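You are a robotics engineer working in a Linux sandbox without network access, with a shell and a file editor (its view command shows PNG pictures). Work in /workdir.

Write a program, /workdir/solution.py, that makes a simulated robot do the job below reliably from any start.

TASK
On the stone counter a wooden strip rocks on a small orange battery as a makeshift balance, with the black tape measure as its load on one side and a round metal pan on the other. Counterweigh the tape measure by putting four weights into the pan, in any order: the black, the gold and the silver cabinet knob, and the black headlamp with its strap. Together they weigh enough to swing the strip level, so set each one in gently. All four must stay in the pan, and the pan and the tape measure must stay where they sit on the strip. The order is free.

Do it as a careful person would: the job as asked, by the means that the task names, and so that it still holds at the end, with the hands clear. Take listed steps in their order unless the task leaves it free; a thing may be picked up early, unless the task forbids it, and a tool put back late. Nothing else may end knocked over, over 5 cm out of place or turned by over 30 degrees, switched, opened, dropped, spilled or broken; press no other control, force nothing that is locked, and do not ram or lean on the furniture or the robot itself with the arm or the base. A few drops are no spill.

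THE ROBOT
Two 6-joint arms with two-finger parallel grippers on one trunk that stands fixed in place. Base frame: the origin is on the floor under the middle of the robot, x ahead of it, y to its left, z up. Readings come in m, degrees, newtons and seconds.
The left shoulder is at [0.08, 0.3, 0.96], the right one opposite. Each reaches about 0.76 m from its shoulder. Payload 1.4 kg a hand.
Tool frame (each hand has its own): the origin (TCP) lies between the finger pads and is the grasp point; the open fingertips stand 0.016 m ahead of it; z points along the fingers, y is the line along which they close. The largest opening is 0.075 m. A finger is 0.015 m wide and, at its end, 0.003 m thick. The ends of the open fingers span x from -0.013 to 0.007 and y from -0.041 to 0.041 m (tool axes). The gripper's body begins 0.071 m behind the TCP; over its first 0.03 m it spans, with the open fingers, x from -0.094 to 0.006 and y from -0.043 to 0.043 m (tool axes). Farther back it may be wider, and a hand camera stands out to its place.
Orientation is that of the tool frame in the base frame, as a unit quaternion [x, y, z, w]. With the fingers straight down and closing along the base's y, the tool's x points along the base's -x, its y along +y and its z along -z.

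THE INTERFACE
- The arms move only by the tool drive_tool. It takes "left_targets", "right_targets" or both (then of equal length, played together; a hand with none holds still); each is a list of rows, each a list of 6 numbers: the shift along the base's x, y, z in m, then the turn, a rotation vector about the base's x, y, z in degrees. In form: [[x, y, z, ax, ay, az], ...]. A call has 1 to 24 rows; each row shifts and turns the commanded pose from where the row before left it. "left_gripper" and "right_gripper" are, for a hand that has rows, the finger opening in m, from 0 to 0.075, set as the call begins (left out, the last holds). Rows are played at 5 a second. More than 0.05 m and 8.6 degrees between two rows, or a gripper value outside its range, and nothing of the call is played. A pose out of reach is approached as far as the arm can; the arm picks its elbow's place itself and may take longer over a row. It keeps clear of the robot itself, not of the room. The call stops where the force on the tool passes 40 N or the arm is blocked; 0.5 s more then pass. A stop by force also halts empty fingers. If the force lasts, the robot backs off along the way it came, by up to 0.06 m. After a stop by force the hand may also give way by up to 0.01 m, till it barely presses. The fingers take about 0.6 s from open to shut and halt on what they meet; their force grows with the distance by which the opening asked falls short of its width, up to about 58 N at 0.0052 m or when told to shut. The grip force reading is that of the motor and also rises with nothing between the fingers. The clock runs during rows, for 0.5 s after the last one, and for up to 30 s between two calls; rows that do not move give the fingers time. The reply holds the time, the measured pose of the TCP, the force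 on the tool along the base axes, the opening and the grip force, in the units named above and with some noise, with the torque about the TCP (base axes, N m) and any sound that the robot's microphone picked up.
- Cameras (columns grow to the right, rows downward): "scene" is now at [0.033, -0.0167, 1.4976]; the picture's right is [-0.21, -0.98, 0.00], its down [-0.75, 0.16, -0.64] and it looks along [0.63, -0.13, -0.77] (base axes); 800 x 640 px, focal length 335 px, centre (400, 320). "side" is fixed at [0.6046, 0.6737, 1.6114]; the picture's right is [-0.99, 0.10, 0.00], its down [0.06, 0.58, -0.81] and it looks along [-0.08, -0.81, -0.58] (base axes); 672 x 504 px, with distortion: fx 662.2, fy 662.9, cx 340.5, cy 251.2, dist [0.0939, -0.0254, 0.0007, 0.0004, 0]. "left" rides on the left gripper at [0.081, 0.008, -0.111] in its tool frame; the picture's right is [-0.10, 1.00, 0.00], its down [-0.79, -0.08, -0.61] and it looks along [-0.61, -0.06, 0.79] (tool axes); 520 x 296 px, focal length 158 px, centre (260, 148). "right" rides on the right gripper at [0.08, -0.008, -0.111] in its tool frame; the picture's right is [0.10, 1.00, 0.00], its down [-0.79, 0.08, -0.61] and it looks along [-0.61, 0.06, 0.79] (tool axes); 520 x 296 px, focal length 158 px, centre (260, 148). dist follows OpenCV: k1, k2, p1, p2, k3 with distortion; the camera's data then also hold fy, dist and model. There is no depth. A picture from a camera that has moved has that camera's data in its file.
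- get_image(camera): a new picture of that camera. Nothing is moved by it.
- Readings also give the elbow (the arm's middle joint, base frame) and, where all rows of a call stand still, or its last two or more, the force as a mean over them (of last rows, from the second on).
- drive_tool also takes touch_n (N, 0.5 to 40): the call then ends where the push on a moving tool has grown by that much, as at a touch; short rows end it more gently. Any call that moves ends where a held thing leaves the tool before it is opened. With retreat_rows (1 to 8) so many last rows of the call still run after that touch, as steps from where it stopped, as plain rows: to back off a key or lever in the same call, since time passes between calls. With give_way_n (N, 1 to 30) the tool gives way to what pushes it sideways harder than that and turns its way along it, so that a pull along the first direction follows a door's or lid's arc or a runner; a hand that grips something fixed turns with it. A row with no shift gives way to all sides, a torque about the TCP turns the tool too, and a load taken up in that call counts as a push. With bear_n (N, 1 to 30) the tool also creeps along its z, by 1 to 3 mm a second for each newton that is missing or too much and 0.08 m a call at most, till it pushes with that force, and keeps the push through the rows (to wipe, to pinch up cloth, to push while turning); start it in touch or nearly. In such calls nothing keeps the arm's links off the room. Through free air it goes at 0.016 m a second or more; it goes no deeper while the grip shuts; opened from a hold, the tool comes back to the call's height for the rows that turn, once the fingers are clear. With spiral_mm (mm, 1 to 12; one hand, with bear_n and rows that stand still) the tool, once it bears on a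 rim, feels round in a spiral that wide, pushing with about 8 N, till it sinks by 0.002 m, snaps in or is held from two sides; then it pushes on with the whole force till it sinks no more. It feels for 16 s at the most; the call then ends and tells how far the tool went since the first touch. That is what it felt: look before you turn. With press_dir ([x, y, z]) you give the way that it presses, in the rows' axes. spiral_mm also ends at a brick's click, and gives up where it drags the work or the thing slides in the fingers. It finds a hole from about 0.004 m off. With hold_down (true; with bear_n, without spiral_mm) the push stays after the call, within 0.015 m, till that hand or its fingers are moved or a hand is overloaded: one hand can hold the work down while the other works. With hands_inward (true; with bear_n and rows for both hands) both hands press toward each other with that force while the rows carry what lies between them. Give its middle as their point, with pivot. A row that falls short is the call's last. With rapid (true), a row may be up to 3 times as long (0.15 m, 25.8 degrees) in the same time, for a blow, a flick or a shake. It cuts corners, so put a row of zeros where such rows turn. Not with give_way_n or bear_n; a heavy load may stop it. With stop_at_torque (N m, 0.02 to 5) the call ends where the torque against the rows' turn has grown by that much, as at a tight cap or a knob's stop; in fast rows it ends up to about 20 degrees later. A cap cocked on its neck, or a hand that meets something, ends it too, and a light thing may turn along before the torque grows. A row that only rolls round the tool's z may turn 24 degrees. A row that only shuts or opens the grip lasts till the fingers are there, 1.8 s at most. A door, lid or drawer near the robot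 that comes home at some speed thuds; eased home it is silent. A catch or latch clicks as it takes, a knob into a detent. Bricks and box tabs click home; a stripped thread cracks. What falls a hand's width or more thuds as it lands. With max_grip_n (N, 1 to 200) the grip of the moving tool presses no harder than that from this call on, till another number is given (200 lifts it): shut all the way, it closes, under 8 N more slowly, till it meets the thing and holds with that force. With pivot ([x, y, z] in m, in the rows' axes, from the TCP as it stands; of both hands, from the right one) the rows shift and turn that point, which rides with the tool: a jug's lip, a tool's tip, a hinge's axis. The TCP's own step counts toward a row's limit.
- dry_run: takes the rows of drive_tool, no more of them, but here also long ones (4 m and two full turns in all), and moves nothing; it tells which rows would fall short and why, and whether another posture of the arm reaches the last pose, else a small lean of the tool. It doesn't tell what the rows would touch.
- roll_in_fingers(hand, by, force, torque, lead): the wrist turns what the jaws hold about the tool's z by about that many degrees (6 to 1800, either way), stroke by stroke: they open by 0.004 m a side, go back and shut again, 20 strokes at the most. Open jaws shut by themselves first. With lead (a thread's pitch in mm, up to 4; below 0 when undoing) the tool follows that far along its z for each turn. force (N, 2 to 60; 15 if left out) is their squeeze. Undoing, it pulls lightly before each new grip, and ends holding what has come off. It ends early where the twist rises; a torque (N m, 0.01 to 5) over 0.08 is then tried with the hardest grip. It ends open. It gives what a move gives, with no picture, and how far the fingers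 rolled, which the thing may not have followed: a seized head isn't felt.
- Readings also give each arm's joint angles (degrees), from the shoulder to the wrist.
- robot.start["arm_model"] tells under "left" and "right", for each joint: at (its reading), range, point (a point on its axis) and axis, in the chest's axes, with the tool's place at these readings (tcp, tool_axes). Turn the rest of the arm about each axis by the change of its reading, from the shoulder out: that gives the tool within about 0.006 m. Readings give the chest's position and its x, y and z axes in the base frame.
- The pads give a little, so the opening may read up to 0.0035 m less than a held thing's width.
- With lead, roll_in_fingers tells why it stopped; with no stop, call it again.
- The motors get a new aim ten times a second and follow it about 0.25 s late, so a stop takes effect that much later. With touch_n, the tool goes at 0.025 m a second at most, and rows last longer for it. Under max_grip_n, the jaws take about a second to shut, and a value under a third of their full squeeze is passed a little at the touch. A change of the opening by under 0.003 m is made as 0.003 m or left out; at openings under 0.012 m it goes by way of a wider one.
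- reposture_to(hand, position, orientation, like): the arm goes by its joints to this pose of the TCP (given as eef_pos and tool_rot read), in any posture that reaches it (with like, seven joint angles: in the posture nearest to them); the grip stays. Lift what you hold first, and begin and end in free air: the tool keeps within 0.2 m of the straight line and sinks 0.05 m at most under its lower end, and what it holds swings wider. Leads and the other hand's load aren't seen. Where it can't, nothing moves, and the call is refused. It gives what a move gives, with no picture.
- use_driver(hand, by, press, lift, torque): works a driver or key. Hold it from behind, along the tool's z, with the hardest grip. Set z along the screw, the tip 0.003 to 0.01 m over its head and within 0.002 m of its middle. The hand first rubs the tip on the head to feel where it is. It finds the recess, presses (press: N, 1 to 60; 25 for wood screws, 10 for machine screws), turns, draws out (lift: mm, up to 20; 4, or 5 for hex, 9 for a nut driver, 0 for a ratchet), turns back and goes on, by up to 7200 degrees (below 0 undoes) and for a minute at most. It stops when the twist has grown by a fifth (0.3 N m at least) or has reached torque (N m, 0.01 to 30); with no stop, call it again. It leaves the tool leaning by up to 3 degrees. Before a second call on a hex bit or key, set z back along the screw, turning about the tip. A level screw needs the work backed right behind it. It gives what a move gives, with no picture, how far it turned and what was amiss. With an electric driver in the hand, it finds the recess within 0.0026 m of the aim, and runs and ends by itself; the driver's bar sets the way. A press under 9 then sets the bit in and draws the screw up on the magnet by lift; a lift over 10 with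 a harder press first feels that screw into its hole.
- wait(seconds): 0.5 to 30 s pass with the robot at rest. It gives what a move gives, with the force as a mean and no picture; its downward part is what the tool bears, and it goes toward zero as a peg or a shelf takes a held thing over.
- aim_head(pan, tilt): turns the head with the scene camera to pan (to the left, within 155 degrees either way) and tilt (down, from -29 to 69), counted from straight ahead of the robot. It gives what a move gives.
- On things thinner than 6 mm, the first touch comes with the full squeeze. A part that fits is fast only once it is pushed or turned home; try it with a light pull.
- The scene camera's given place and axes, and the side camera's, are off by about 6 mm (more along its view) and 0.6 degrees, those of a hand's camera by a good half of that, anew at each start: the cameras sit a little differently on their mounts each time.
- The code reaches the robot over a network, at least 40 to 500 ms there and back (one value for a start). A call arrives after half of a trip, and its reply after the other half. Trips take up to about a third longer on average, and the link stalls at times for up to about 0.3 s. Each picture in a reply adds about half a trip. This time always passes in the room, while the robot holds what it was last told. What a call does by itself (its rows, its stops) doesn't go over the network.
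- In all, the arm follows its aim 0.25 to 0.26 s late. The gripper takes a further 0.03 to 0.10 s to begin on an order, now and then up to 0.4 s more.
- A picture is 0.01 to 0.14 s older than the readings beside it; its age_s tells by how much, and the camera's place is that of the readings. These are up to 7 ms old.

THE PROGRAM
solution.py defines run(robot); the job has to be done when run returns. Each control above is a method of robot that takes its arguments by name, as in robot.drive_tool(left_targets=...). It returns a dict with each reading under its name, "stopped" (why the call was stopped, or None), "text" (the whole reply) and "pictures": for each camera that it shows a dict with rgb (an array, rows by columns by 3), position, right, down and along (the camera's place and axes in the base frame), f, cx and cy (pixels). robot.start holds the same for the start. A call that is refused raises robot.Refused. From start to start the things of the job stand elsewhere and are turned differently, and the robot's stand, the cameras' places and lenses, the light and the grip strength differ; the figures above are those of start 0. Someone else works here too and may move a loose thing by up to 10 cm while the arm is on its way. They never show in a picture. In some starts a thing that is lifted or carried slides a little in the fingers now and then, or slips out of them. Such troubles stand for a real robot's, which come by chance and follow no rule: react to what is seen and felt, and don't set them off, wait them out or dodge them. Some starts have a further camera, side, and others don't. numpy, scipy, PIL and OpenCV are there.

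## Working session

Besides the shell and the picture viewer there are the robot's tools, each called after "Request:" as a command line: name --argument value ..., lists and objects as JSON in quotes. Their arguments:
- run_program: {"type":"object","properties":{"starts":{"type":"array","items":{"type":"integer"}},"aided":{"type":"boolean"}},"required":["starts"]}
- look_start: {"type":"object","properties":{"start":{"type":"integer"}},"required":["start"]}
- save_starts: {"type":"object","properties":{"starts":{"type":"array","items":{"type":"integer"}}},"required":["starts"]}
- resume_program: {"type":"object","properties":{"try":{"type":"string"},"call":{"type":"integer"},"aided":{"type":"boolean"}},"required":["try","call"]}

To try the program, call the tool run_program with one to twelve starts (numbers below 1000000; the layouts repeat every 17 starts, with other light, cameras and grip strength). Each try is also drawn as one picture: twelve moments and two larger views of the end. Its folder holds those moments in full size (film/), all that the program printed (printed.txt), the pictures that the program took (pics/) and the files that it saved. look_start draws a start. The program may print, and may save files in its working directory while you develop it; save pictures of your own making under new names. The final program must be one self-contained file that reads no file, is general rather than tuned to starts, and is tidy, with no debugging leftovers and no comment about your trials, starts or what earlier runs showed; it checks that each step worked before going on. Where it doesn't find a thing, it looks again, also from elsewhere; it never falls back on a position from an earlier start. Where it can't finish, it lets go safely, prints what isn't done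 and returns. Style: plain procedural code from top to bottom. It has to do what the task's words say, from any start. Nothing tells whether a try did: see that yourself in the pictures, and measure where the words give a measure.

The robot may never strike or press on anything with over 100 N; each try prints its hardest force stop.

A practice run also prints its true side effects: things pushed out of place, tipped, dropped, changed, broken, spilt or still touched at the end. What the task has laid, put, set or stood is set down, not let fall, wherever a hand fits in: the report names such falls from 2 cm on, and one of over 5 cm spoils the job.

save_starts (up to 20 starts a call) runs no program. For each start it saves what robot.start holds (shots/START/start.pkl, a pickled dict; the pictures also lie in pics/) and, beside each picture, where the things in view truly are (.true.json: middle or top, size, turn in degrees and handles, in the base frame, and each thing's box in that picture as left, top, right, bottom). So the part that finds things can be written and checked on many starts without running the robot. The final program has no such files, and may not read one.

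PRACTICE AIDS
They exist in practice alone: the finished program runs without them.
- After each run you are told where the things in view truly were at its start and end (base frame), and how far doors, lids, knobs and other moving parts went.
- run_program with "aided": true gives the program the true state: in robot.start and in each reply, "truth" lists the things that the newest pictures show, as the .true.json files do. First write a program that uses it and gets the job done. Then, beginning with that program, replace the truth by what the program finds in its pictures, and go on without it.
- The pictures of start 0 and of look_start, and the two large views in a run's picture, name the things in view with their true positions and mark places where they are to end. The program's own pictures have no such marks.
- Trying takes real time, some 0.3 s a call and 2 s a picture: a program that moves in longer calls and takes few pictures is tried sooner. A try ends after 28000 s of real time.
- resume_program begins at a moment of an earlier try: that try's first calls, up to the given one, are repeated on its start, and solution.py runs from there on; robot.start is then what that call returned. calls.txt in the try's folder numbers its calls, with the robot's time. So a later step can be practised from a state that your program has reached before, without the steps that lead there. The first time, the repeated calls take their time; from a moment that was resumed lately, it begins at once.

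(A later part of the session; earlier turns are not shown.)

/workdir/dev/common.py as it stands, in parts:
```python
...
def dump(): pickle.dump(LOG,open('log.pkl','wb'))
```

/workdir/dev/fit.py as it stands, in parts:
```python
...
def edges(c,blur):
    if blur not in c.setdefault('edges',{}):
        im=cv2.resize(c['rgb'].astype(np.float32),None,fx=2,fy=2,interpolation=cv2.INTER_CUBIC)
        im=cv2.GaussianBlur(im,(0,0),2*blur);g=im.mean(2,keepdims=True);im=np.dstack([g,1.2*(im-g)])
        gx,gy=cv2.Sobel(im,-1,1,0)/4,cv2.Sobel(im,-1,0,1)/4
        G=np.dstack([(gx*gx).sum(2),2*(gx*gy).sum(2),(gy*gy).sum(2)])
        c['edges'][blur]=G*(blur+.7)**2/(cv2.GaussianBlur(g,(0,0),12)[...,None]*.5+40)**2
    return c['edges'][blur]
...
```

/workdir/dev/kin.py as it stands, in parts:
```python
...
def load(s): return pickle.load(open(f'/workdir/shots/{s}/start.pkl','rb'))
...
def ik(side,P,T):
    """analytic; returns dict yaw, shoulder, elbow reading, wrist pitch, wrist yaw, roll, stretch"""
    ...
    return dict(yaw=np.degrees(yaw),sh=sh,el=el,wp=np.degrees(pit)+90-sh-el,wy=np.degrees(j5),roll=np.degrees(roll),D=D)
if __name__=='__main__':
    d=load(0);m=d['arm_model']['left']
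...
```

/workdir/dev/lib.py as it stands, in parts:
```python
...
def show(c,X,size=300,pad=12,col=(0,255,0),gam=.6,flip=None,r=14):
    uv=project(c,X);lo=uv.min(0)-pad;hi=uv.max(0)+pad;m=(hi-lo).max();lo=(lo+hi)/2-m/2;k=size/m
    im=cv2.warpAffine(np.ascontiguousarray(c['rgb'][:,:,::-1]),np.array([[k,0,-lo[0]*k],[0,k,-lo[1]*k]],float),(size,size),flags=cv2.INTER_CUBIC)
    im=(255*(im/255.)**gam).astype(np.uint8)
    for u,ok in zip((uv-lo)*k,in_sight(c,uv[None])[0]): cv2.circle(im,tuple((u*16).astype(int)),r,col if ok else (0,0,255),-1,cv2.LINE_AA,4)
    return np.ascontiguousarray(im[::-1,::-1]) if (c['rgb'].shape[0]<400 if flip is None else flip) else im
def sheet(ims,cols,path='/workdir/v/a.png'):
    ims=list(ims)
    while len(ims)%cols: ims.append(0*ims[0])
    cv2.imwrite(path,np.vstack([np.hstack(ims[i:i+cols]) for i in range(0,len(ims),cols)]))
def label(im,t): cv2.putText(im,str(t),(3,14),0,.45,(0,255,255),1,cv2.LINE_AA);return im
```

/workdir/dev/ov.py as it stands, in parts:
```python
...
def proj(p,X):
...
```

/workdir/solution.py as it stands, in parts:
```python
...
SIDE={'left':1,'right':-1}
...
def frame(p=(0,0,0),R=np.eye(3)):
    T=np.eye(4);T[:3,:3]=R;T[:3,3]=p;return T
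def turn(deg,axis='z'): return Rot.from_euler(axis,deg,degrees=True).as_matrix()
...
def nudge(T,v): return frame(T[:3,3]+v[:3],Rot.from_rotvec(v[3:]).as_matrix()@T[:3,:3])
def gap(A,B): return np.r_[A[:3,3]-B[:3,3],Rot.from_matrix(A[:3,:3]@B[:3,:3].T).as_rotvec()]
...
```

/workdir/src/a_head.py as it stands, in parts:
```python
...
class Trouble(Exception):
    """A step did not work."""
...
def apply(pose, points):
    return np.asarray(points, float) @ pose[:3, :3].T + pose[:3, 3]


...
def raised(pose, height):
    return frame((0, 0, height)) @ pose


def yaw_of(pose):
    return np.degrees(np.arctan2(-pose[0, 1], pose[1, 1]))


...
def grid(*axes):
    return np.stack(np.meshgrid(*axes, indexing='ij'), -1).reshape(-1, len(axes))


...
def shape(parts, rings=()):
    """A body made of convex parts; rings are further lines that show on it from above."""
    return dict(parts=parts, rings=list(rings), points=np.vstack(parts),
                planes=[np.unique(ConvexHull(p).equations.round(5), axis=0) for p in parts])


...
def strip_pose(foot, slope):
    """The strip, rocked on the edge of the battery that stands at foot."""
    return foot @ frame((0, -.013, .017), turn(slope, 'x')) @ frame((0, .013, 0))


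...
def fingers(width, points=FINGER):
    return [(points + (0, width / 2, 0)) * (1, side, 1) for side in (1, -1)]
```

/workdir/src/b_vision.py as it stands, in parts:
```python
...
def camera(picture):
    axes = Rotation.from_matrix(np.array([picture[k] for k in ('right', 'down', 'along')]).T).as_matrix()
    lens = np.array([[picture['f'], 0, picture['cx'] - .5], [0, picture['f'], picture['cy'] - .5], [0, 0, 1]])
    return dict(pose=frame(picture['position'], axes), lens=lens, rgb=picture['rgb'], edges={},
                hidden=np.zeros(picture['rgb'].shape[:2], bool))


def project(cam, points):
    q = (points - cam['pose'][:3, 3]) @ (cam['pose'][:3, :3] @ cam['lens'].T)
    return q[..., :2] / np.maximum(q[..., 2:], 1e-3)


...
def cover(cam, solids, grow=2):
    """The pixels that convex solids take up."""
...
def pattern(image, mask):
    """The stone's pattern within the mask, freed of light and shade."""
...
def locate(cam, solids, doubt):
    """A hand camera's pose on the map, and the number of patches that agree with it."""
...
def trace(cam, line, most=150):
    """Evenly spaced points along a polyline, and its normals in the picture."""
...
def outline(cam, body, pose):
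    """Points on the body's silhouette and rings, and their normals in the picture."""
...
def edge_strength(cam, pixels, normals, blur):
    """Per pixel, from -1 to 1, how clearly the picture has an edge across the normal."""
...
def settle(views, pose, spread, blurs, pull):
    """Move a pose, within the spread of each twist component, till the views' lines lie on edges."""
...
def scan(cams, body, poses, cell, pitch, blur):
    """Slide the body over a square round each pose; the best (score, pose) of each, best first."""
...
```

```bash
cd /workdir; cat > src/c_arm.py <<'E'
# ---------------------------------------------------------------- arms

PLAY = np.array([.2, .85, .58, .55, .25, .2])       # how far each joint trails its command


def tool(place, heading, tilt):
    """A hand pose: the fingers close level and lean from straight down toward the heading."""
    return frame(place, turn(heading) @ turn(180 - tilt, 'y'))


def tilt_of(pose):
    return np.degrees(np.arccos(-pose[2, 2]))


def bearing(hand, place):
    """The heading from the arm's first axis to a place."""
    return np.degrees(np.arctan2(place[1] - .3 * SIDE[hand], place[0] - .06))


def reading(hand):
    return frame(READINGS[hand + '_eef_pos'], Rotation.from_quat(READINGS[hand + '_tool_rot']).as_matrix())


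def where(hand):
    return reading(hand) @ HANDS[hand]['error']


def width(hand):
    return READINGS[hand + '_gripper_width']


def joints(hand, pose):
    """Base turn, upper arm's dip, elbow's bend and the wrist's three angles for a pose as read."""
    x, _, z, place = pose[:3].T
    arm = place - .044 * x - .1662 * z - (.06, .3 * SIDE[hand], .96)
    yaw = np.arctan2(arm[1], arm[0])
    out, across = np.array([[np.cos(yaw), np.sin(yaw), 0], [-np.sin(yaw), np.cos(yaw), 0]])
    pitch = np.arctan2(-z[2], z @ out)
    arm = arm - (.074 * np.cos(pitch) + .02) * out + (0, 0, .074 * np.sin(pitch))
    normal = -np.sin(pitch) * out - (0, 0, np.cos(pitch))
    upper, lower = .264, .2522
    bend = np.arccos(np.clip((arm @ arm - upper ** 2 - lower ** 2) / (2 * upper * lower), -1, 1))
    rise = np.arctan2(arm[2], arm @ out) + np.arctan2(lower * np.sin(bend), upper + lower * np.cos(bend))
    return np.degrees([yaw, -rise, bend, pitch + rise - bend, np.arcsin(z @ across),
                       np.arctan2(z @ np.cross(normal, x), x @ normal)])


def reachable(hand, pose, bend=20):
    angles = joints(hand, pose @ inv(HANDS[hand]['error']))
    return angles[2] > bend and -68 < angles[3] < 96 and abs(angles[4]) < 68 and abs(angles[5]) < 108


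def drive(robot, hand, rows, **options):
    for first in range(0, len(rows), 24):
        READINGS.update(robot.drive_tool(**{hand + '_targets': rows[first:first + 24]}, **options))
        if READINGS['stopped']:
            HANDS[hand]['lag'] = np.zeros(6)
            raise Trouble(f"the {hand} hand was stopped: {READINGS['stopped']}")


def move(robot, hand, goal, pace=.03):
    """One straight move that also takes up the play of the joints that reverse."""
    state, now = HANDS[hand], reading(hand)
    goal = goal @ inv(state['error'])
    end = joints(hand, goal)
    way = end - joints(hand, now)
    slack = np.sign(way) * np.clip(PLAY - np.sign(way) * state['lag'], 0, 8 * abs(way))
    rates = np.array([joints(hand, nudge(goal, d)) - end for d in np.eye(6) * 1e-4]).T / 1e-4
    extra = np.linalg.lstsq(rates, slack, rcond=None)[0]
    aim = gap(nudge(goal, extra.clip(-.03, .03)), now) * np.repeat([1, 180 / np.pi], 3)
    count = int(max(norm(aim[:3]) / pace, norm(aim[3:]) / 6)) + 1
    drive(robot, hand, [(aim / count).tolist()] * count)
    state['lag'] = np.clip(state['lag'] + end + slack - joints(hand, reading(hand)), -1.6 * PLAY, 1.6 * PLAY)


def creep(robot, hand, goal, within=.002, plumb=False):
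    """Close in on a pose in shrinking steps; with plumb, sideways errors are taken out at once."""
    for _ in range(14):
        rest = gap(goal, where(hand))[:3]
        if norm(rest[:2]) < within and abs(rest[2]) < within:
            return
        left = rest * (0, 0, 1) if plumb else rest
        move(robot, hand, frame(-left * np.clip(.5 - .0015 / (norm(left) + 1e-6), 0, 1)) @ goal, .01)
    if norm(gap(goal, where(hand))[:3]) > within + .005:
        raise Trouble(f'the {hand} hand does not get to its place')


def set_fingers(robot, hand, opening):
    drive(robot, hand, [[0.0] * 6] * 3, **{hand + '_gripper': float(np.clip(opening, 0, .075))}, max_grip_n=25)


E
cat > src/d_scene.py <<'E'
# ---------------------------------------------------------------- looking

def solids_of(body, pose):
    return [apply(pose, part) for part in body['parts']]


def standing(but=None):
    """(body, pose) of everything known on the counter."""
    return ([(STRIP, SCENE['strip']), (PAN, SCENE['pan'])]
            + [(w['body'], w['pose']) for w in SCENE['weights'] if w['state'] != 'held' and w is not but])


def snap(robot, name):
    return camera(robot.get_image(camera=name)['pictures'][name])


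def calibrate(hand, cams):
    """Find where the camera truly sits on the hand from the open fingers' edges."""
    mount = HANDS[hand]['mount']
    cams = [dict(cam, pose=mount) for cam in cams]
    lines = fingers(width(hand), FINGER_BACK) + fingers(width(hand), FINGER_FRONT)
    seen, score = settle([(cam, *trace(cam, line)) for cam in cams for line in lines], mount,
                         (.003, .002, .004, .005, .005, .005), (2, 2, 1, 1) + (.5,) * 6, .002)
    if score > .3:
        HANDS[hand]['mount'] = mount @ inv(seen) @ mount


def look(robot, hand, doubt=.005):
    """Take a hand picture, and renew the error of that hand's readings from the stone's pattern."""
    state, cam = HANDS[hand], snap(robot, hand)
    cam['pose'] = where(hand) @ state['mount']
    cam['fingers'] = cover(dict(cam, pose=state['mount']), fingers(width(hand)) + [PALM])
    cam['hidden'] = cam['fingers'].copy()
    if state['load']:
        cam['hidden'] |= cover(dict(cam, pose=state['mount']), solids_of(state['load']['body'], state['hold']))
    pose, cam['agree'] = locate(cam, [s for thing in standing() for s in solids_of(*thing)], doubt)
    if cam['agree'] >= 25:
        cam['pose'], state['error'] = pose, inv(reading(hand)) @ pose @ inv(state['mount'])
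    return cam


def distance(points, body, pose):
    """A lower bound on the distance from the points to a body; below zero inside it."""
    local = apply(inv(pose), points)
    rough = norm(local, axis=1).min() - norm(body['points'], axis=1).max()
    if rough > .04:
        return rough
    return min((local @ planes[:, :3].T + planes[:, 3]).max(1).min() for planes in body['planes'])


def map_counter(robot):
    """Find the balance and the counter's front edge with the head camera."""
    for pan, tilt in ((0, 32), (-15, 42), (15, 42)):
        READINGS.update(robot.aim_head(pan=pan, tilt=tilt))
        head = snap(robot, 'scene')
        places = grid(np.arange(.5, .9, .12), np.arange(-.3, .31, .12), np.arange(-15, 16, 5))
        found = scan([head], BALANCE, [strip_pose(frame((x, y, TOP), turn(a)), TIPPED) for x, y, a in places],
                     .12, .005, 1.5)
        strip, score = fit([head], BALANCE, found[0][1], (.006, .004, .008, 0, 0, .03))
        foot = strip @ inv(strip_pose(np.eye(4), TIPPED))
        head['pose'], foot = (raised(pose, TOP - foot[2, 3]) for pose in (head['pose'], foot))
        offsets = np.arange(-.08, -.35, -.002)
        points, normals = trace(head, apply(foot, [(0, -.3, -.03), (0, .5, -.03)]))
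        line = edge_strength(head, project(head, points + offsets[:, None, None] * foot[:3, 0]), normals, 1).mean(1)
        if score > .28 and line.max() > .2:
            first = np.argmax(line > .75 * line.max())
            strip = strip_pose(foot, TIPPED)
            SCENE.update(map=head, foot=foot, strip=strip, pan=strip @ ON_STRIP, weights=[],
                         edge=offsets[first + line[first:first + 5].argmax()],
                         covered=cover(head, solids_of(BALANCE, strip), 1).astype(np.float32))
            return
    raise Trouble('the balance was not found')


def search(cams, body, others, count):
    """The best places on the counter for a body, clear of the others: (score, pose), best first."""
    cell, pitch, blur, yaws = (.07, .005, 1.5, np.arange(0, 360, 20)) if body is HEADLAMP else (.03, .0025, 1, [0])
    places = grid(np.arange(SCENE['edge'] + .01 + cell / 2, .12, cell), np.arange(-.33, .42, cell), yaws)
    core, found = np.array([(0, 0, .004), (0, 0, .02)]), []
    for _, pose in scan(cams, body, [SCENE['foot'] @ frame((x, y, 0), turn(a)) for x, y, a in places], cell, pitch, blur):
        if all(distance(apply(pose, core), *thing) > .012 for thing in others):
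            found.append(fit(cams, body, pose, (.003, .003, 0, 0, 0, .15 * (body is HEADLAMP)))[::-1])
            if len(found) == 6 + 3 * count:
                break
    best = []
    for score, pose in sorted(found, key=lambda f: -f[0]):
        if all(norm(gap(pose, other)[:2]) > .028 for _, other in best):
            best.append((score, pose))
    return best[:count]


def park(robot, hand):
    move(robot, hand, tool((.29, .48 * SIDE[hand], .99), 38 * SIDE[hand], 10) @ HANDS[hand]['error'], .045)


def survey(robot):
    """Map the counter, calibrate both hands and find the four weights."""
    for hand in SIDE:
        start = camera(robot.start['pictures'][hand])
        HANDS[hand] = dict(mount=inv(reading(hand)) @ start['pose'], error=np.eye(4), lag=np.zeros(6), load=None)
        move(robot, hand, tool(reading(hand)[:3, 3] * (1, 1, 0) + (-.03, 0, .97), 0, 0))
        park(robot, hand)
    map_counter(robot)
    cams = [SCENE['map']]
    for hand, along, heading in (('right', -.15, 10), ('left', .17, -22)):
        move(robot, hand, tool(apply(SCENE['foot'], (-.2, along, .15)), heading, 35), .045)
        calibrate(hand, [camera(robot.start['pictures'][hand]), snap(robot, hand)])
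        cams.append(look(robot, hand, .012))
        if hand == 'right':
            park(robot, hand)
    for name, body, count in (('headlamp', HEADLAMP, 1), ('knob', KNOB, 3)):
        for score, pose in search(cams, body, standing(), count):
            SCENE['weights'].append(dict(name=name, body=body, pose=pose, state='counter'))
    SCENE['covered'] = cover(SCENE['map'], [s for thing in standing() for s in solids_of(*thing)], 1).astype(np.float32)


E
cat > dev/hooks.py <<'E'


# ---- development hooks
import pickle as _pickle
_LOG=[]
def note(*a): _LOG.append(('note',READINGS.get('t'),a))
def _strip(c): return {k:(np.packbits(v) if k in('hidden','fingers') else v) for k,v in c.items() if k!='edges'}
_CAMS={}
def _cid(c):
    if id(c['rgb']) not in _CAMS: _CAMS[id(c['rgb'])]=c['rgb']
    return id(c['rgb'])
def _slim(c): return dict({k:v for k,v in _strip(c).items() if k!='rgb'},rgb=_cid(c))
def _name(b): return [k for k,v in globals().items() if v is b][0]
_fit,_look,_move,_snap=fit,look,move,snap
def fit(cams,body,pose,spread):
    import sys
    T,s=_fit(cams,body,pose,spread);f=sys._getframe(1).f_code.co_name
    if f!='search': _LOG.append(('fit',READINGS['t'],f,[_slim(c) for c in cams],_name(body),pose,T,s))
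    return T,s
def look(robot,hand,*a,**k):
    e=where(hand);c=_look(robot,hand,*a,**k)
    _LOG.append(('look',READINGS['t'],hand,_slim(c),gap(where(hand),e),where(hand),width(hand),reading(hand)));return c
def move(robot,hand,goal,*a,**k):
    _move(robot,hand,goal,*a,**k);_LOG.append(('move',READINGS['t'],hand,goal,where(hand),READINGS[hand+'_ft_force'],width(hand)))
class _Robot:
    def __init__(s,r): s._r=r;s.start=r.start
    def __getattr__(s,n):
        def call(**k):
            r=getattr(s._r,n)(**k)
            if r.get('truth') and n=='get_image': _LOG.append(('truth',READINGS.get('t'),k['camera'],r['truth']))
            if r.get('stopped') or 'sound' in r['text'] or 'heard' in r['text']: _LOG.append(('text',r.get('t'),r['stopped'],r['text']))
            return r
        return call
_run=run
def run(robot):
    try: _run(_Robot(robot))
    finally: _pickle.dump(dict(log=_LOG,rgb=_CAMS,scene={k:v for k,v in SCENE.items() if k in('foot','edge','pan','strip')},mount={h:HANDS[h]['mount'] for h in HANDS}),open('log.pkl','wb'))
E
cat > dev/x1.py <<'E'
def side(robot):
    if 'side' in robot.start['pictures']: robot.get_image(camera='side')
def backed(pose,d): return pose@frame((0,0,-d))
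def see_pan(cam):
    best=None
    for slope in (TIPPED,0):
        S=strip_pose(SCENE['foot'],slope);P,s=fit([cam],PAN,S@ON_STRIP,(.004,.003,.002,0,0,0))
        if best is None or s>best[0]: best=(s,S,P)
    SCENE['strip'],SCENE['pan']=best[1:]
def see_hold(cam,hand):
    st=HANDS[hand];c=dict(cam,pose=st['mount'],hidden=cam['fingers'])
    st['hold'],s=fit([c],st['load']['body'],st['hold'],(.003,.001,.003,.03,.08,.03))
def least_tilt(p,h):
    return next(t for t in range(20,85) if reachable('left',tool(p,h,t)))
def pick(robot,w,offset,heading,tilt,opening):
    hand='left';st=HANDS[hand];lamp=w['body'] is HEADLAMP
    def G():
        h=yaw_of(w['pose']) if lamp else heading
        return tool(w['pose'][:3,3]+turn(h)@offset,h,tilt)
    set_fingers(robot,hand,opening)
    move(robot,hand,raised(backed(G(),.04),.07))
    for back,up in ((.04,.025),(.02,.008)):
        move(robot,hand,raised(backed(G(),back),up),.015)
        c=look(robot,hand);w['pose'],s=fit([c],w['body'],w['pose'],(.005,.005,0,0,0,.1*lamp))
    creep(robot,hand,G());side(robot)
    c=look(robot,hand);fit([c],w['body'],w['pose'],(.003,.003,.002,0,0,.1*lamp))
    set_fingers(robot,hand,0);note('width',width(hand),READINGS['left_grip_force']);side(robot)
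    st['load']=w;w['state']='held';st['hold']=inv(where(hand))@w['pose']
    move(robot,hand,raised(where(hand),.05),.015);see_hold(look(robot,hand),hand);side(robot)
def put(robot,w,seat,heading,tilt):
    hand='left';st=HANDS[hand]
    def G():
        T=tool((0,0,0),heading,tilt);T[:3,3]=apply(SCENE['pan'],seat)-T[:3,:3]@st['hold'][:3,3];return T
    def over(back):
        T=frame(turn(heading)@[-back,0,.06-seat[2]+.008*(seat[2]>.01)])@G()
        return tool(T[:3,3],heading,max(tilt,least_tilt(T[:3,3],heading)))
    move(robot,hand,raised(over(.12),-.02));c=look(robot,hand);see_pan(c)
    move(robot,hand,over(.1))
    move(robot,hand,over(0),.015);c=look(robot,hand);see_pan(c);see_hold(c,hand);side(robot)
    creep(robot,hand,raised(G(),.025),.003,True);c=look(robot,hand);see_pan(c);side(robot)
    creep(robot,hand,raised(G(),.004),.002,True);c=look(robot,hand);see_pan(c);see_hold(c,hand);side(robot)
    w['pose']=where(hand)@st['hold'];note('release',inv(SCENE['pan'])@w['pose'])
    set_fingers(robot,hand,width(hand)+.011);w['state']='pan';st['load']=None;look(robot,hand);side(robot)
    creep(robot,hand,over(0),.008,True)
    move(robot,hand,raised(over(.05),.03));c=look(robot,hand);see_pan(c);side(robot);snap(robot,'scene')
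    move(robot,hand,over(.12))
def run(robot):
    READINGS.update(robot.start);survey(robot)
    L=SCENE['weights'][0];P=SCENE['pan'][:3,3];h=bearing('left',P)
    tilt=least_tilt(P+turn(h)@[.02,0,.04],h);note('tilt',tilt)
    pick(robot,L,np.array([.021,0,.03]),None,tilt,.068)
    put(robot,L,np.array([0,0,.002]),h,tilt)
    K=sorted(SCENE['weights'][1:],key=lambda w:-w['pose'][1,3])
    for w,a in zip(K[:2],(62,-62)):
        hk=bearing('left',w['pose'][:3,3]);t=max(50,least_tilt(w['pose'][:3,3]+[0,0,.08],hk))
        pick(robot,w,np.array([-.0045,0,.027]),hk,t,.04)
        seat=turn(h)@(COIL+turn(a)@[.021,0,.002])
        put(robot,w,seat,h,max(t,least_tilt(P+turn(h)@[0,0,.06],h)))
E
cat > dev/build.sh <<'E'
#!/bin/bash
cd /workdir; cat src/[a-y]_*.py "$@" > solution.py; python3 -m py_compile solution.py && wc -l solution.py
E
chmod +x dev/build.sh; dev/build.sh dev/x1.py dev/hooks.py
cd dev; python3 - <<'E'
exec(open('lib.py').read())
import kin
for p,h,t in (((.6,.1,1.),-40,50),((.5,.2,.95),30,35)):
    T=tool(p,h,t);print(joints('left',T),{k:round(float(v),1) for k,v in kin.ik('left',T[:3,3],T[:3,:3]).items()},yaw_of(T),tilt_of(T))
for s in range(17): print(s,'side' in pickle.load(open(f'../shots/{s}/start.pkl','rb'))['pictures'],end='; ')
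E
```

```text
619 solution.py
[-16.3704 -53.3262  49.0563  46.7561 -17.8814  15.7072] {'yaw': -16.4, 'sh': 36.7, 'el': 62.9, 'wp': 33.0, 'wy': -17.9, 'roll': 15.7, 'D': 0.5} -40.0 50.00000000000001
[-18.447  -66.0043  71.166   59.9255  25.4188 -42.7428] {'yaw': -18.4, 'sh': 24.0, 'el': 85.0, 'wp': 46.1, 'wy': 25.4, 'roll': -42.7, 'D': 0.4} 29.999999999999996 34.999999999999986
0 True; 1 True; 2 True; 3 True; 4 True; 5 True; 6 True; 7 True; 8 True; 9 True; 10 True; 11 True; 12 True; 13 True; 14 True; 15 True; 16 True; 
```

Request:
run_program --starts '[8]' --aided true

```text
start 8: the program ran to its end; ended at 169 s after 145 calls; force stops 0; side effects: none; picture: runs/007_start8/film.png
truly, at the start (base frame, m): cabinet knob middle [0.57, -0.031, 0.928], turned 83.0 degrees; drain pan middle [0.66, 0.15, 0.98], turned -90.0 degrees; cabinet knob middle [0.549, -0.165, 0.928], turned 17.0 degrees; cabinet knob middle [0.567, -0.305, 0.928], turned -41.0 degrees; headlamp middle [0.575, 0.04, 0.933], turned 82.0 degrees; tape measure middle [0.66, -0.19, 0.953], turned -90.0 degrees; cap nut middle [0.722, 0.387, 0.919], turned -90.0 degrees; cap nut middle [0.731, 0.364, 0.919], turned -90.0 degrees; nine volt battery middle [0.66, -0.03, 0.923], turned 0.0 degrees; marked trim strip middle [0.66, -0.031, 0.939], turned -90.0 degrees; lamp bracket middle [0.801, 0.326, 0.935], turned -70.0 degrees
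truly, at the end (base frame, m): cabinet knob middle [0.664, 0.171, 1.002], turned 102.0 degrees; drain pan middle [0.665, 0.152, 0.98], turned -89.0 degrees; cabinet knob middle [0.658, 0.137, 1.0], turned 47.0 degrees; cabinet knob middle [0.567, -0.305, 0.928], turned -41.0 degrees; headlamp middle [0.661, 0.156, 0.98], turned 78.0 degrees; tape measure middle [0.659, -0.19, 0.953], turned -90.0 degrees; marked trim strip middle [0.66, -0.031, 0.939], turned -90.0 degrees; nine volt battery middle [0.66, -0.03, 0.923], turned 0.0 degrees; cap nut middle [0.731, 0.364, 0.919], turned -90.0 degrees; cap nut middle [0.722, 0.387, 0.919], turned -90.0 degrees; lamp bracket middle [0.801, 0.326, 0.935], turned -70.0 degrees; pendant lamp middle [0.8, 0.106, 1.662], turned -90.0 degrees
```

```bash
cd /workdir/dev; cat > rep.py <<'E'
exec(open('/workdir/dev/lib.py').read())
def load(run):
    d=sorted(glob.glob(f'/workdir/runs/{run}*/log.pkl'))[-1];D=pickle.load(open(d,'rb'));D['dir']=d[:-8];return D
def cam_of(D,c):
    rgb=D['rgb'][c['rgb']];un=lambda v:np.unpackbits(v)[:rgb.shape[0]*rgb.shape[1]].reshape(rgb.shape[:2]).astype(bool)
    return dict(c,rgb=rgb,edges={},**{k:un(c[k]) for k in('hidden','fingers') if k in c})
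U=np.array([1e3]*3+[57.3]*3)
def v(x,n=1): return '['+' '.join(f'{a:.{n}f}' for a in x)+']'
def report(D,t0=0,t1=1e9,kinds='look fit note text truth'):
    last={}
    for e in D['log']:
        if e[0]=='truth':
            for t in e[3]:
                key=t['name'] if 'knob' not in t['name'] else None
                if key in('drain pan','headlamp','tape measure','marked trim strip','nine volt battery'):
                    now=np.r_[np.array(t['centre'])*1e3,t['yaw'],t['tilt']]
                    if key in last and abs(now-last[key]).max()>1.5 and t0<=e[1]<=t1 and 'truth' in kinds and key in kinds+'drain pan tape measure marked trim strip nine volt battery': print(f'{e[1]:.0f} TRUE',key,v(now,0))
                    if key not in last or abs(now-last[key]).max()>1.5: last[key]=now
        if e[0] not in kinds or not t0<=(e[1] or 0)<=t1: continue
        if e[0]=='look': print(f'{e[1]:.0f} look',e[2][0],e[3]['agree'],v(e[4]*U),'at',v(e[5][:3,3]*1e3,0),f'h{yaw_of(e[5]):.0f} t{tilt_of(e[5]):.0f} w{e[6]*1e3:.1f}')
        if e[0]=='fit': print(f'{e[1]:.0f}   fit',e[2],e[4],f'{e[7]:.2f}',v(gap(e[6],e[5])*U))
        if e[0]=='move': print(f'{e[1]:.0f}     move',e[2][0],v(e[4][:3,3]*1e3,0),v(gap(e[4],e[3])[:3]*1e3),e[5])
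        if e[0]=='note': print(f'{e[1]:.0f} NOTE',*[v(gap(a,np.eye(4))*U) if getattr(a,'shape',0)==(4,4) else a for a in e[2]])
        if e[0]=='text': print(e[1],'TEXT',e[2],[l for l in e[3].split('\n') if 'sound' in l or 'heard' in l])
def fits(D,t0,t1,cols=6,size=230,only=None):
    ims=[]
    for e in D['log']:
        if e[0]=='fit' and t0<=e[1]<=t1 and (only is None or only in e[2]+e[4]):
            c=cam_of(D,e[3][-1]);ims.append(label(show(c,outline(c,globals()[e[4]],e[6])[0],size,r=10),f'{e[1]:.0f} {e[2]} {e[7]:.2f}'))
    sheet(ims,cols)
if __name__=='__main__':
    a=sys.argv;D=load(a[1]);t0,t1=(float(a[2]),float(a[3])) if len(a)>3 else (0,1e9)
    if len(a)>4 and a[4]=='pic': fits(D,t0,t1,only=a[5] if len(a)>5 else None)
    else: report(D,t0,t1,*a[4:5])
E
python3 rep.py 007; python3 rep.py 007 20 110 pic; ls ../runs/007_start8/pics | grep side.png | tr '\n' ' '
```

```text
8   fit map_counter BALANCE 0.45 [4.2 -0.1 -6.1 0.0 -0.0 -1.5]
15 look r 252 [0.1 9.1 -1.4 -1.2 -0.1 1.1] at [461 -155 1062] h11 t35 w75.1
22 look l 362 [0.3 9.7 3.7 -1.5 0.3 0.5] at [468 165 1066] h-22 t35 w75.1
22 NOTE tilt 54
38 look l 314 [2.3 1.2 -3.8 0.0 0.5 -0.6] at [575 53 987] h-11 t53 w68.4
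38   fit pick HEADLAMP 0.35 [-0.5 -0.2 0.0 -0.0 0.0 3.0]
41 look l 331 [1.0 0.9 0.9 -0.0 -0.1 0.1] at [590 48 962] h-7 t54 w68.4
41   fit pick HEADLAMP 0.40 [-0.2 -0.3 0.0 0.0 -0.0 -0.3]
47 look l 275 [0.0 -0.7 -0.6 -0.0 0.1 -0.1] at [603 45 943] h-8 t54 w68.4
47   fit pick HEADLAMP 0.44 [-1.0 0.5 0.4 -0.0 0.0 1.1]
50 NOTE width 0.0448 24.6
52 look l 254 [-0.4 -1.0 -0.0 0.0 0.0 -0.0] at [602 46 988] h-8 t53 w44.8
52   fit see_hold HEADLAMP 0.39 [0.3 0.2 -0.9 -0.9 0.3 -0.3]
55 look l 367 [-1.6 2.5 3.5 0.0 -0.4 0.2] at [568 187 1032] h-12 t54 w44.8
55   fit see_pan PAN 0.39 [3.2 -0.9 -0.4 0.0 0.0 0.0]
55   fit see_pan PAN 0.22 [10.8 -5.7 8.8 0.0 0.0 0.0]
59 look l 75 [-1.2 -3.7 -1.0 -0.0 -0.2 -0.3] at [691 155 1043] h-13 t60 w44.8
59   fit see_pan PAN 0.39 [-4.0 -0.4 0.2 0.0 0.0 0.0]
59   fit see_pan PAN 0.06 [-2.5 -5.6 1.8 0.0 0.0 0.0]
59   fit see_hold HEADLAMP 0.44 [-0.4 0.2 0.8 0.3 -0.3 0.6]
67 look l 119 [1.6 1.6 -0.1 0.2 0.3 -0.1] at [682 160 1013] h-13 t54 w44.8
67   fit see_pan PAN 0.35 [-0.7 0.9 1.1 0.0 0.0 0.0]
67   fit see_pan PAN 0.10 [2.7 -2.8 5.2 0.0 0.0 0.0]
72 look l 165 [0.9 2.1 -0.6 -0.0 0.2 0.3] at [686 160 994] h-13 t54 w44.8
72   fit see_pan PAN 0.24 [-0.8 1.3 1.3 0.0 0.0 0.0]
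72   fit see_pan PAN 0.04 [3.5 -3.6 -2.0 0.0 0.0 0.0]
72   fit see_hold HEADLAMP 0.08 [5.2 -0.2 -0.7 0.3 -8.6 -0.4]
72 NOTE release [-2.7 1.8 3.1 -5.1 -9.2 -10.1]
76 TRUE drain pan [663 152 981 -88 4]
76 look l 166 [-0.5 -0.5 0.7 -0.0 -0.1 -0.1] at [685 160 993] h-13 t54 w55.8
80 look l 191 [-2.1 -0.6 1.5 0.1 -0.2 0.2] at [638 169 1082] h-13 t55 w55.8
80   fit see_pan PAN 0.47 [1.4 2.4 0.5 0.0 0.0 0.0]
80   fit see_pan PAN 0.10 [4.0 -1.6 -2.9 0.0 0.0 0.0]
88 look l 168 [-4.5 -1.7 -3.4 0.1 0.3 -0.1] at [538 -3 987] h-32 t50 w41.0
88   fit pick KNOB 0.44 [-0.4 -0.2 0.0 0.0 0.0 0.0]
90 look l 187 [0.1 0.9 -0.1 -0.0 -0.1 0.0] at [556 -9 964] h-32 t50 w41.0
90   fit pick KNOB 0.46 [0.2 -0.2 0.0 0.0 0.0 0.0]
94 look l 145 [1.0 1.1 -0.7 0.1 0.0 0.0] at [570 -18 941] h-32 t50 w41.0
94   fit pick KNOB 0.51 [3.2 -2.1 -0.9 0.0 0.0 0.0]
98 NOTE width 0.0166 22.2
99 look l 154 [0.5 -0.3 0.4 -0.1 0.3 -0.1] at [570 -18 989] h-32 t50 w16.6
99   fit see_hold KNOB 0.50 [-1.4 0.4 3.2 -1.5 2.5 1.5]
103 look l 407 [3.7 1.2 3.6 -0.1 -0.6 0.2] at [549 212 1039] h-12 t53 w16.6
103   fit see_pan PAN 0.40 [6.9 1.1 -0.6 0.0 0.0 0.0]
103   fit see_pan PAN 0.22 [12.0 -4.0 7.9 0.0 0.0 0.0]
107 look l 166 [-0.6 0.5 0.5 0.0 -0.0 -0.1] at [666 182 1056] h-13 t54 w16.6
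107   fit see_pan PAN 0.44 [1.1 2.0 0.8 0.0 0.0 0.0]
107   fit see_pan PAN 0.10 [5.3 -2.9 -1.5 0.0 0.0 0.0]
107   fit see_hold KNOB 0.54 [0.1 -0.1 -1.0 0.5 -0.5 -0.3]
110 look l 188 [1.8 0.9 -0.8 -0.0 0.2 0.2] at [665 183 1036] h-13 t51 w16.6
110   fit see_pan PAN 0.44 [2.4 2.1 1.2 0.0 0.0 0.0]
110   fit see_pan PAN 0.25 [15.9 -16.7 8.0 0.0 0.0 0.0]
113 TRUE drain pan [665 153 981 -89 4]
113 look l 222 [-0.2 -1.8 -0.8 0.0 0.1 -0.3] at [665 182 1017] h-13 t52 w16.6
113   fit see_pan PAN 0.35 [3.7 2.0 1.0 0.0 0.0 0.0]
113   fit see_pan PAN 0.08 [9.0 -2.9 -0.1 0.0 0.0 0.0]
113   fit see_hold KNOB 0.16 [-0.5 0.4 0.5 -0.2 1.5 0.6]
113 NOTE release [1.2 19.5 30.9 -1.6 1.5 18.9]
116 look l 210 [-0.4 0.3 0.4 -0.1 0.0 -0.1] at [664 182 1018] h-13 t52 w27.5
122 look l 240 [-0.7 -0.1 0.9 0.0 -0.1 0.1] at [616 193 1081] h-13 t52 w27.5
122   fit see_pan PAN 0.43 [4.1 1.5 0.1 0.0 0.0 0.0]
122   fit see_pan PAN 0.25 [16.8 -12.5 6.0 0.0 0.0 0.0]
131 look l 109 [-5.3 2.4 -5.7 0.5 0.8 0.1] at [516 -127 974] h-42 t58 w39.6
131   fit pick KNOB 0.36 [-0.6 0.1 0.0 0.0 0.0 0.0]
133 look l 113 [-2.3 -1.0 0.7 -0.2 -0.5 -0.2] at [534 -141 959] h-43 t59 w39.6
133   fit pick KNOB 0.40 [1.7 -1.1 0.0 0.0 0.0 0.0]
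138 look l 45 [0.4 0.5 -1.4 0.3 -0.0 -0.3] at [549 -153 941] h-43 t59 w39.6
138   fit pick KNOB 0.40 [0.2 -2.9 -0.3 0.0 0.0 0.0]
141 NOTE width 0.0167 23.9
142 look l 161 [1.3 -0.1 1.0 -0.1 -0.1 0.4] at [549 -152 984] h-43 t58 w16.7
142   fit see_hold KNOB 0.39 [-0.9 0.6 2.3 -0.2 1.7 0.5]
147 look l 323 [6.0 1.1 5.1 -0.5 -0.5 -0.1] at [547 173 1027] h-12 t59 w16.7
147   fit see_pan PAN 0.34 [7.9 1.8 -0.3 0.0 0.0 0.0]
147   fit see_pan PAN 0.06 [7.2 -1.7 7.9 0.0 0.0 0.0]
151 look l 105 [-1.9 -2.4 -1.2 0.0 -0.1 0.1] at [658 146 1041] h-13 t58 w16.7
151   fit see_pan PAN 0.38 [1.5 1.4 0.0 0.0 0.0 0.0]
151   fit see_pan PAN 0.09 [5.7 -2.5 -0.0 0.0 0.0 0.0]
151   fit see_hold KNOB 0.51 [0.6 -1.1 -1.3 1.3 -2.6 -0.9]
154 look l 91 [-0.7 0.2 -1.1 0.0 0.1 -0.2] at [655 148 1031] h-13 t59 w16.7
154   fit see_pan PAN 0.38 [1.0 1.2 0.1 0.0 0.0 0.0]
154   fit see_pan PAN 0.10 [6.5 -3.0 -1.6 0.0 0.0 0.0]
159 look l 97 [2.2 2.1 2.1 -0.0 0.1 -0.0] at [658 149 1014] h-13 t59 w16.7
159   fit see_pan PAN 0.30 [2.7 2.3 1.2 0.0 0.0 0.0]
159   fit see_pan PAN 0.05 [7.4 -1.5 2.7 0.0 0.0 0.0]
159   fit see_hold KNOB 0.12 [-0.7 0.0 1.2 0.1 -0.7 1.1]
159 NOTE release [-4.5 -14.7 33.2 -4.8 -0.5 29.0]
162 look l 103 [0.2 0.4 -0.3 0.1 -0.1 0.0] at [657 149 1014] h-13 t59 w27.7
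166 look l 161 [-1.0 0.4 0.8 -0.1 0.1 0.2] at [602 158 1083] h-13 t59 w27.7
166   fit see_pan PAN 0.43 [3.2 1.8 0.2 0.0 0.0 0.0]
166   fit see_pan PAN 0.23 [14.4 -9.8 8.4 0.0 0.0 0.0]
000_side.png 031_side.png 034_side.png 038_side.png 045_side.png 056_side.png 062_side.png 066_side.png 072_side.png 087_side.png 091_side.png 094_side.png 101_side.png 104_side.png 109_side.png 112_side.png 119_side.png 134_side.png 137_side.png 140_side.png 147_side.png 151_side.png 157_side.png 160_side.png 166_side.png 
```

View /workdir/v/a.png

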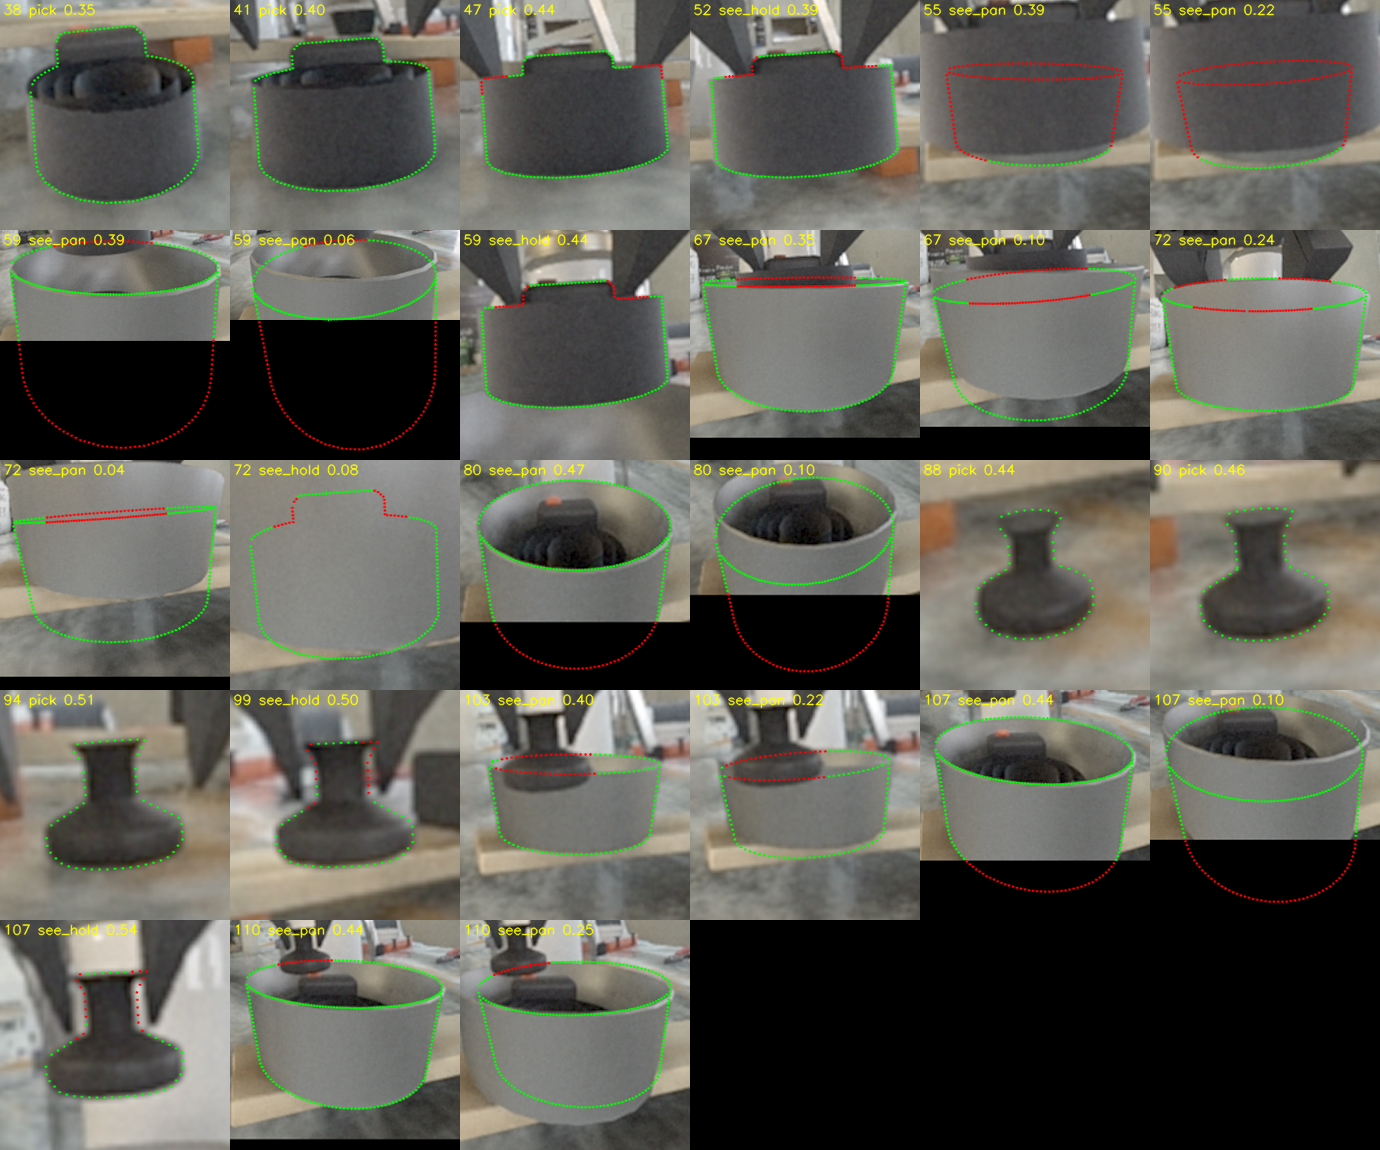

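```bash
cd /workdir/dev; cat > sv.py <<'E'
import sys,glob,json,cv2,numpy as np,ov
d=sorted(glob.glob(f'/workdir/runs/{sys.argv[1]}*'))[-1];tgt=[float(x) for x in sys.argv[2].split(',')];half=float(sys.argv[3]);ims=[]
for n in sys.argv[4:]:
    f=glob.glob(f'{d}/pics/{int(n):03d}_*.png')[0];im=cv2.imread(f)
    j=f[:-4]+'.json';c=json.load(open(j)) if glob.glob(j) else None
    uv=ov.proj(c,np.array([tgt]))[0];k=170/(half*c['f']/np.linalg.norm(np.array(c['position'])-tgt))
    im=cv2.warpAffine(im,np.array([[k,0,170-uv[0]*k],[0,k,170-uv[1]*k]]),(340,340),flags=cv2.INTER_CUBIC);im=(255*(im/255.)**.65).astype(np.uint8)
    if 'left' in f or 'right' in f: im=np.ascontiguousarray(im[::-1,::-1])
    cv2.putText(im,n,(3,14),0,.5,(0,255,255));ims.append(im)
while len(ims)%4: ims.append(0*ims[0])
cv2.imwrite('/workdir/v/a.png',np.vstack([np.hstack(ims[i:i+4]) for i in range(0,len(ims),4)]))
E
python3 sv.py 007 0.66,0.15,1.0 0.09 56 62 66 72 104 109 112 119 157 160 166 167; ls ../runs/007_start8/pics | tail -8; python3 - <<'E'
exec(open('rep.py').read().split("if __name__")[0])
D=load('007')
for e in D['log']:
    if e[0]=='truth' and e[2]=='side' and e[1]>66: print(e[1],[(t['name'][:4],t['centre'],t['tilt'],t['foot_top_z']) for t in e[3] if t['centre'][1]>.1 and t['name'] in('headlamp','cabinet knob') and t['centre'][0]>.62])
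E
```

```text
160_side.json
160_side.png
165_left.json
165_left.png
166_side.json
166_side.png
167_scene.json
167_scene.png
67.3 [('head', [0.655, 0.156, 1.003], 0, [0.985, 1.021])]
72.2 [('head', [0.658, 0.155, 0.983], 0, [0.964, 1.001])]
75.5 [('head', [0.659, 0.156, 0.98], 4, [0.959, 1.001])]
79.9 [('head', [0.66, 0.156, 0.98], 4, [0.959, 1.001])]
94.3 [('head', [0.66, 0.156, 0.98], 4, [0.959, 1.001])]
97.7 [('head', [0.66, 0.156, 0.98], 4, [0.959, 1.001])]
99.3 [('head', [0.66, 0.156, 0.98], 4, [0.959, 1.001])]
107.2 [('cabi', [0.668, 0.171, 1.043], 4, [1.029, 1.057]), ('head', [0.66, 0.156, 0.98], 4, [0.959, 1.001])]
109.6 [('cabi', [0.664, 0.172, 1.023], 0, [1.01, 1.036]), ('head', [0.66, 0.156, 0.98], 4, [0.959, 1.001])]
112.8 [('cabi', [0.665, 0.171, 1.004], 1, [0.99, 1.017]), ('head', [0.661, 0.156, 0.98], 4, [0.959, 1.001])]
116.2 [('cabi', [0.664, 0.171, 1.002], 4, [0.988, 1.016]), ('head', [0.661, 0.156, 0.98], 4, [0.959, 1.001])]
121.7 [('cabi', [0.664, 0.171, 1.002], 4, [0.988, 1.016]), ('head', [0.661, 0.156, 0.98], 4, [0.959, 1.001])]
137.8 [('cabi', [0.664, 0.171, 1.002], 4, [0.988, 1.016]), ('head', [0.661, 0.156, 0.98], 4, [0.959, 1.001])]
141.2 [('cabi', [0.664, 0.171, 1.002], 4, [0.988, 1.016]), ('head', [0.661, 0.156, 0.98], 4, [0.959, 1.001])]
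142.5 [('cabi', [0.664, 0.171, 1.002], 4, [0.988, 1.016]), ('head', [0.661, 0.156, 0.98], 4, [0.959, 1.001])]
151.2 [('cabi', [0.664, 0.171, 1.002], 4, [0.988, 1.016]), ('cabi', [0.66, 0.137, 1.03], 2, [1.017, 1.044]), ('head', [0.661, 0.156, 0.98], 4, [0.959, 1.001])]
154.5 [('cabi', [0.664, 0.171, 1.002], 4, [0.988, 1.016]), ('cabi', [0.658, 0.138, 1.021], 0, [1.008, 1.035]), ('head', [0.661, 0.156, 0.98], 4, [0.959, 1.001])]
158.9 [('cabi', [0.664, 0.171, 1.002], 4, [0.988, 1.016]), ('cabi', [0.658, 0.138, 1.003], 1, [0.99, 1.016]), ('head', [0.661, 0.156, 0.98], 4, [0.959, 1.001])]
161.8 [('cabi', [0.664, 0.171, 1.002], 4, [0.988, 1.016]), ('cabi', [0.658, 0.137, 1.0], 4, [0.985, 1.014]), ('head', [0.661, 0.156, 0.98], 4, [0.959, 1.001])]
166.2 [('cabi', [0.664, 0.171, 1.002], 4, [0.988, 1.016]), ('cabi', [0.658, 0.137, 1.0], 4, [0.985, 1.014]), ('head', [0.661, 0.156, 0.98], 4, [0.959, 1.001])]
```

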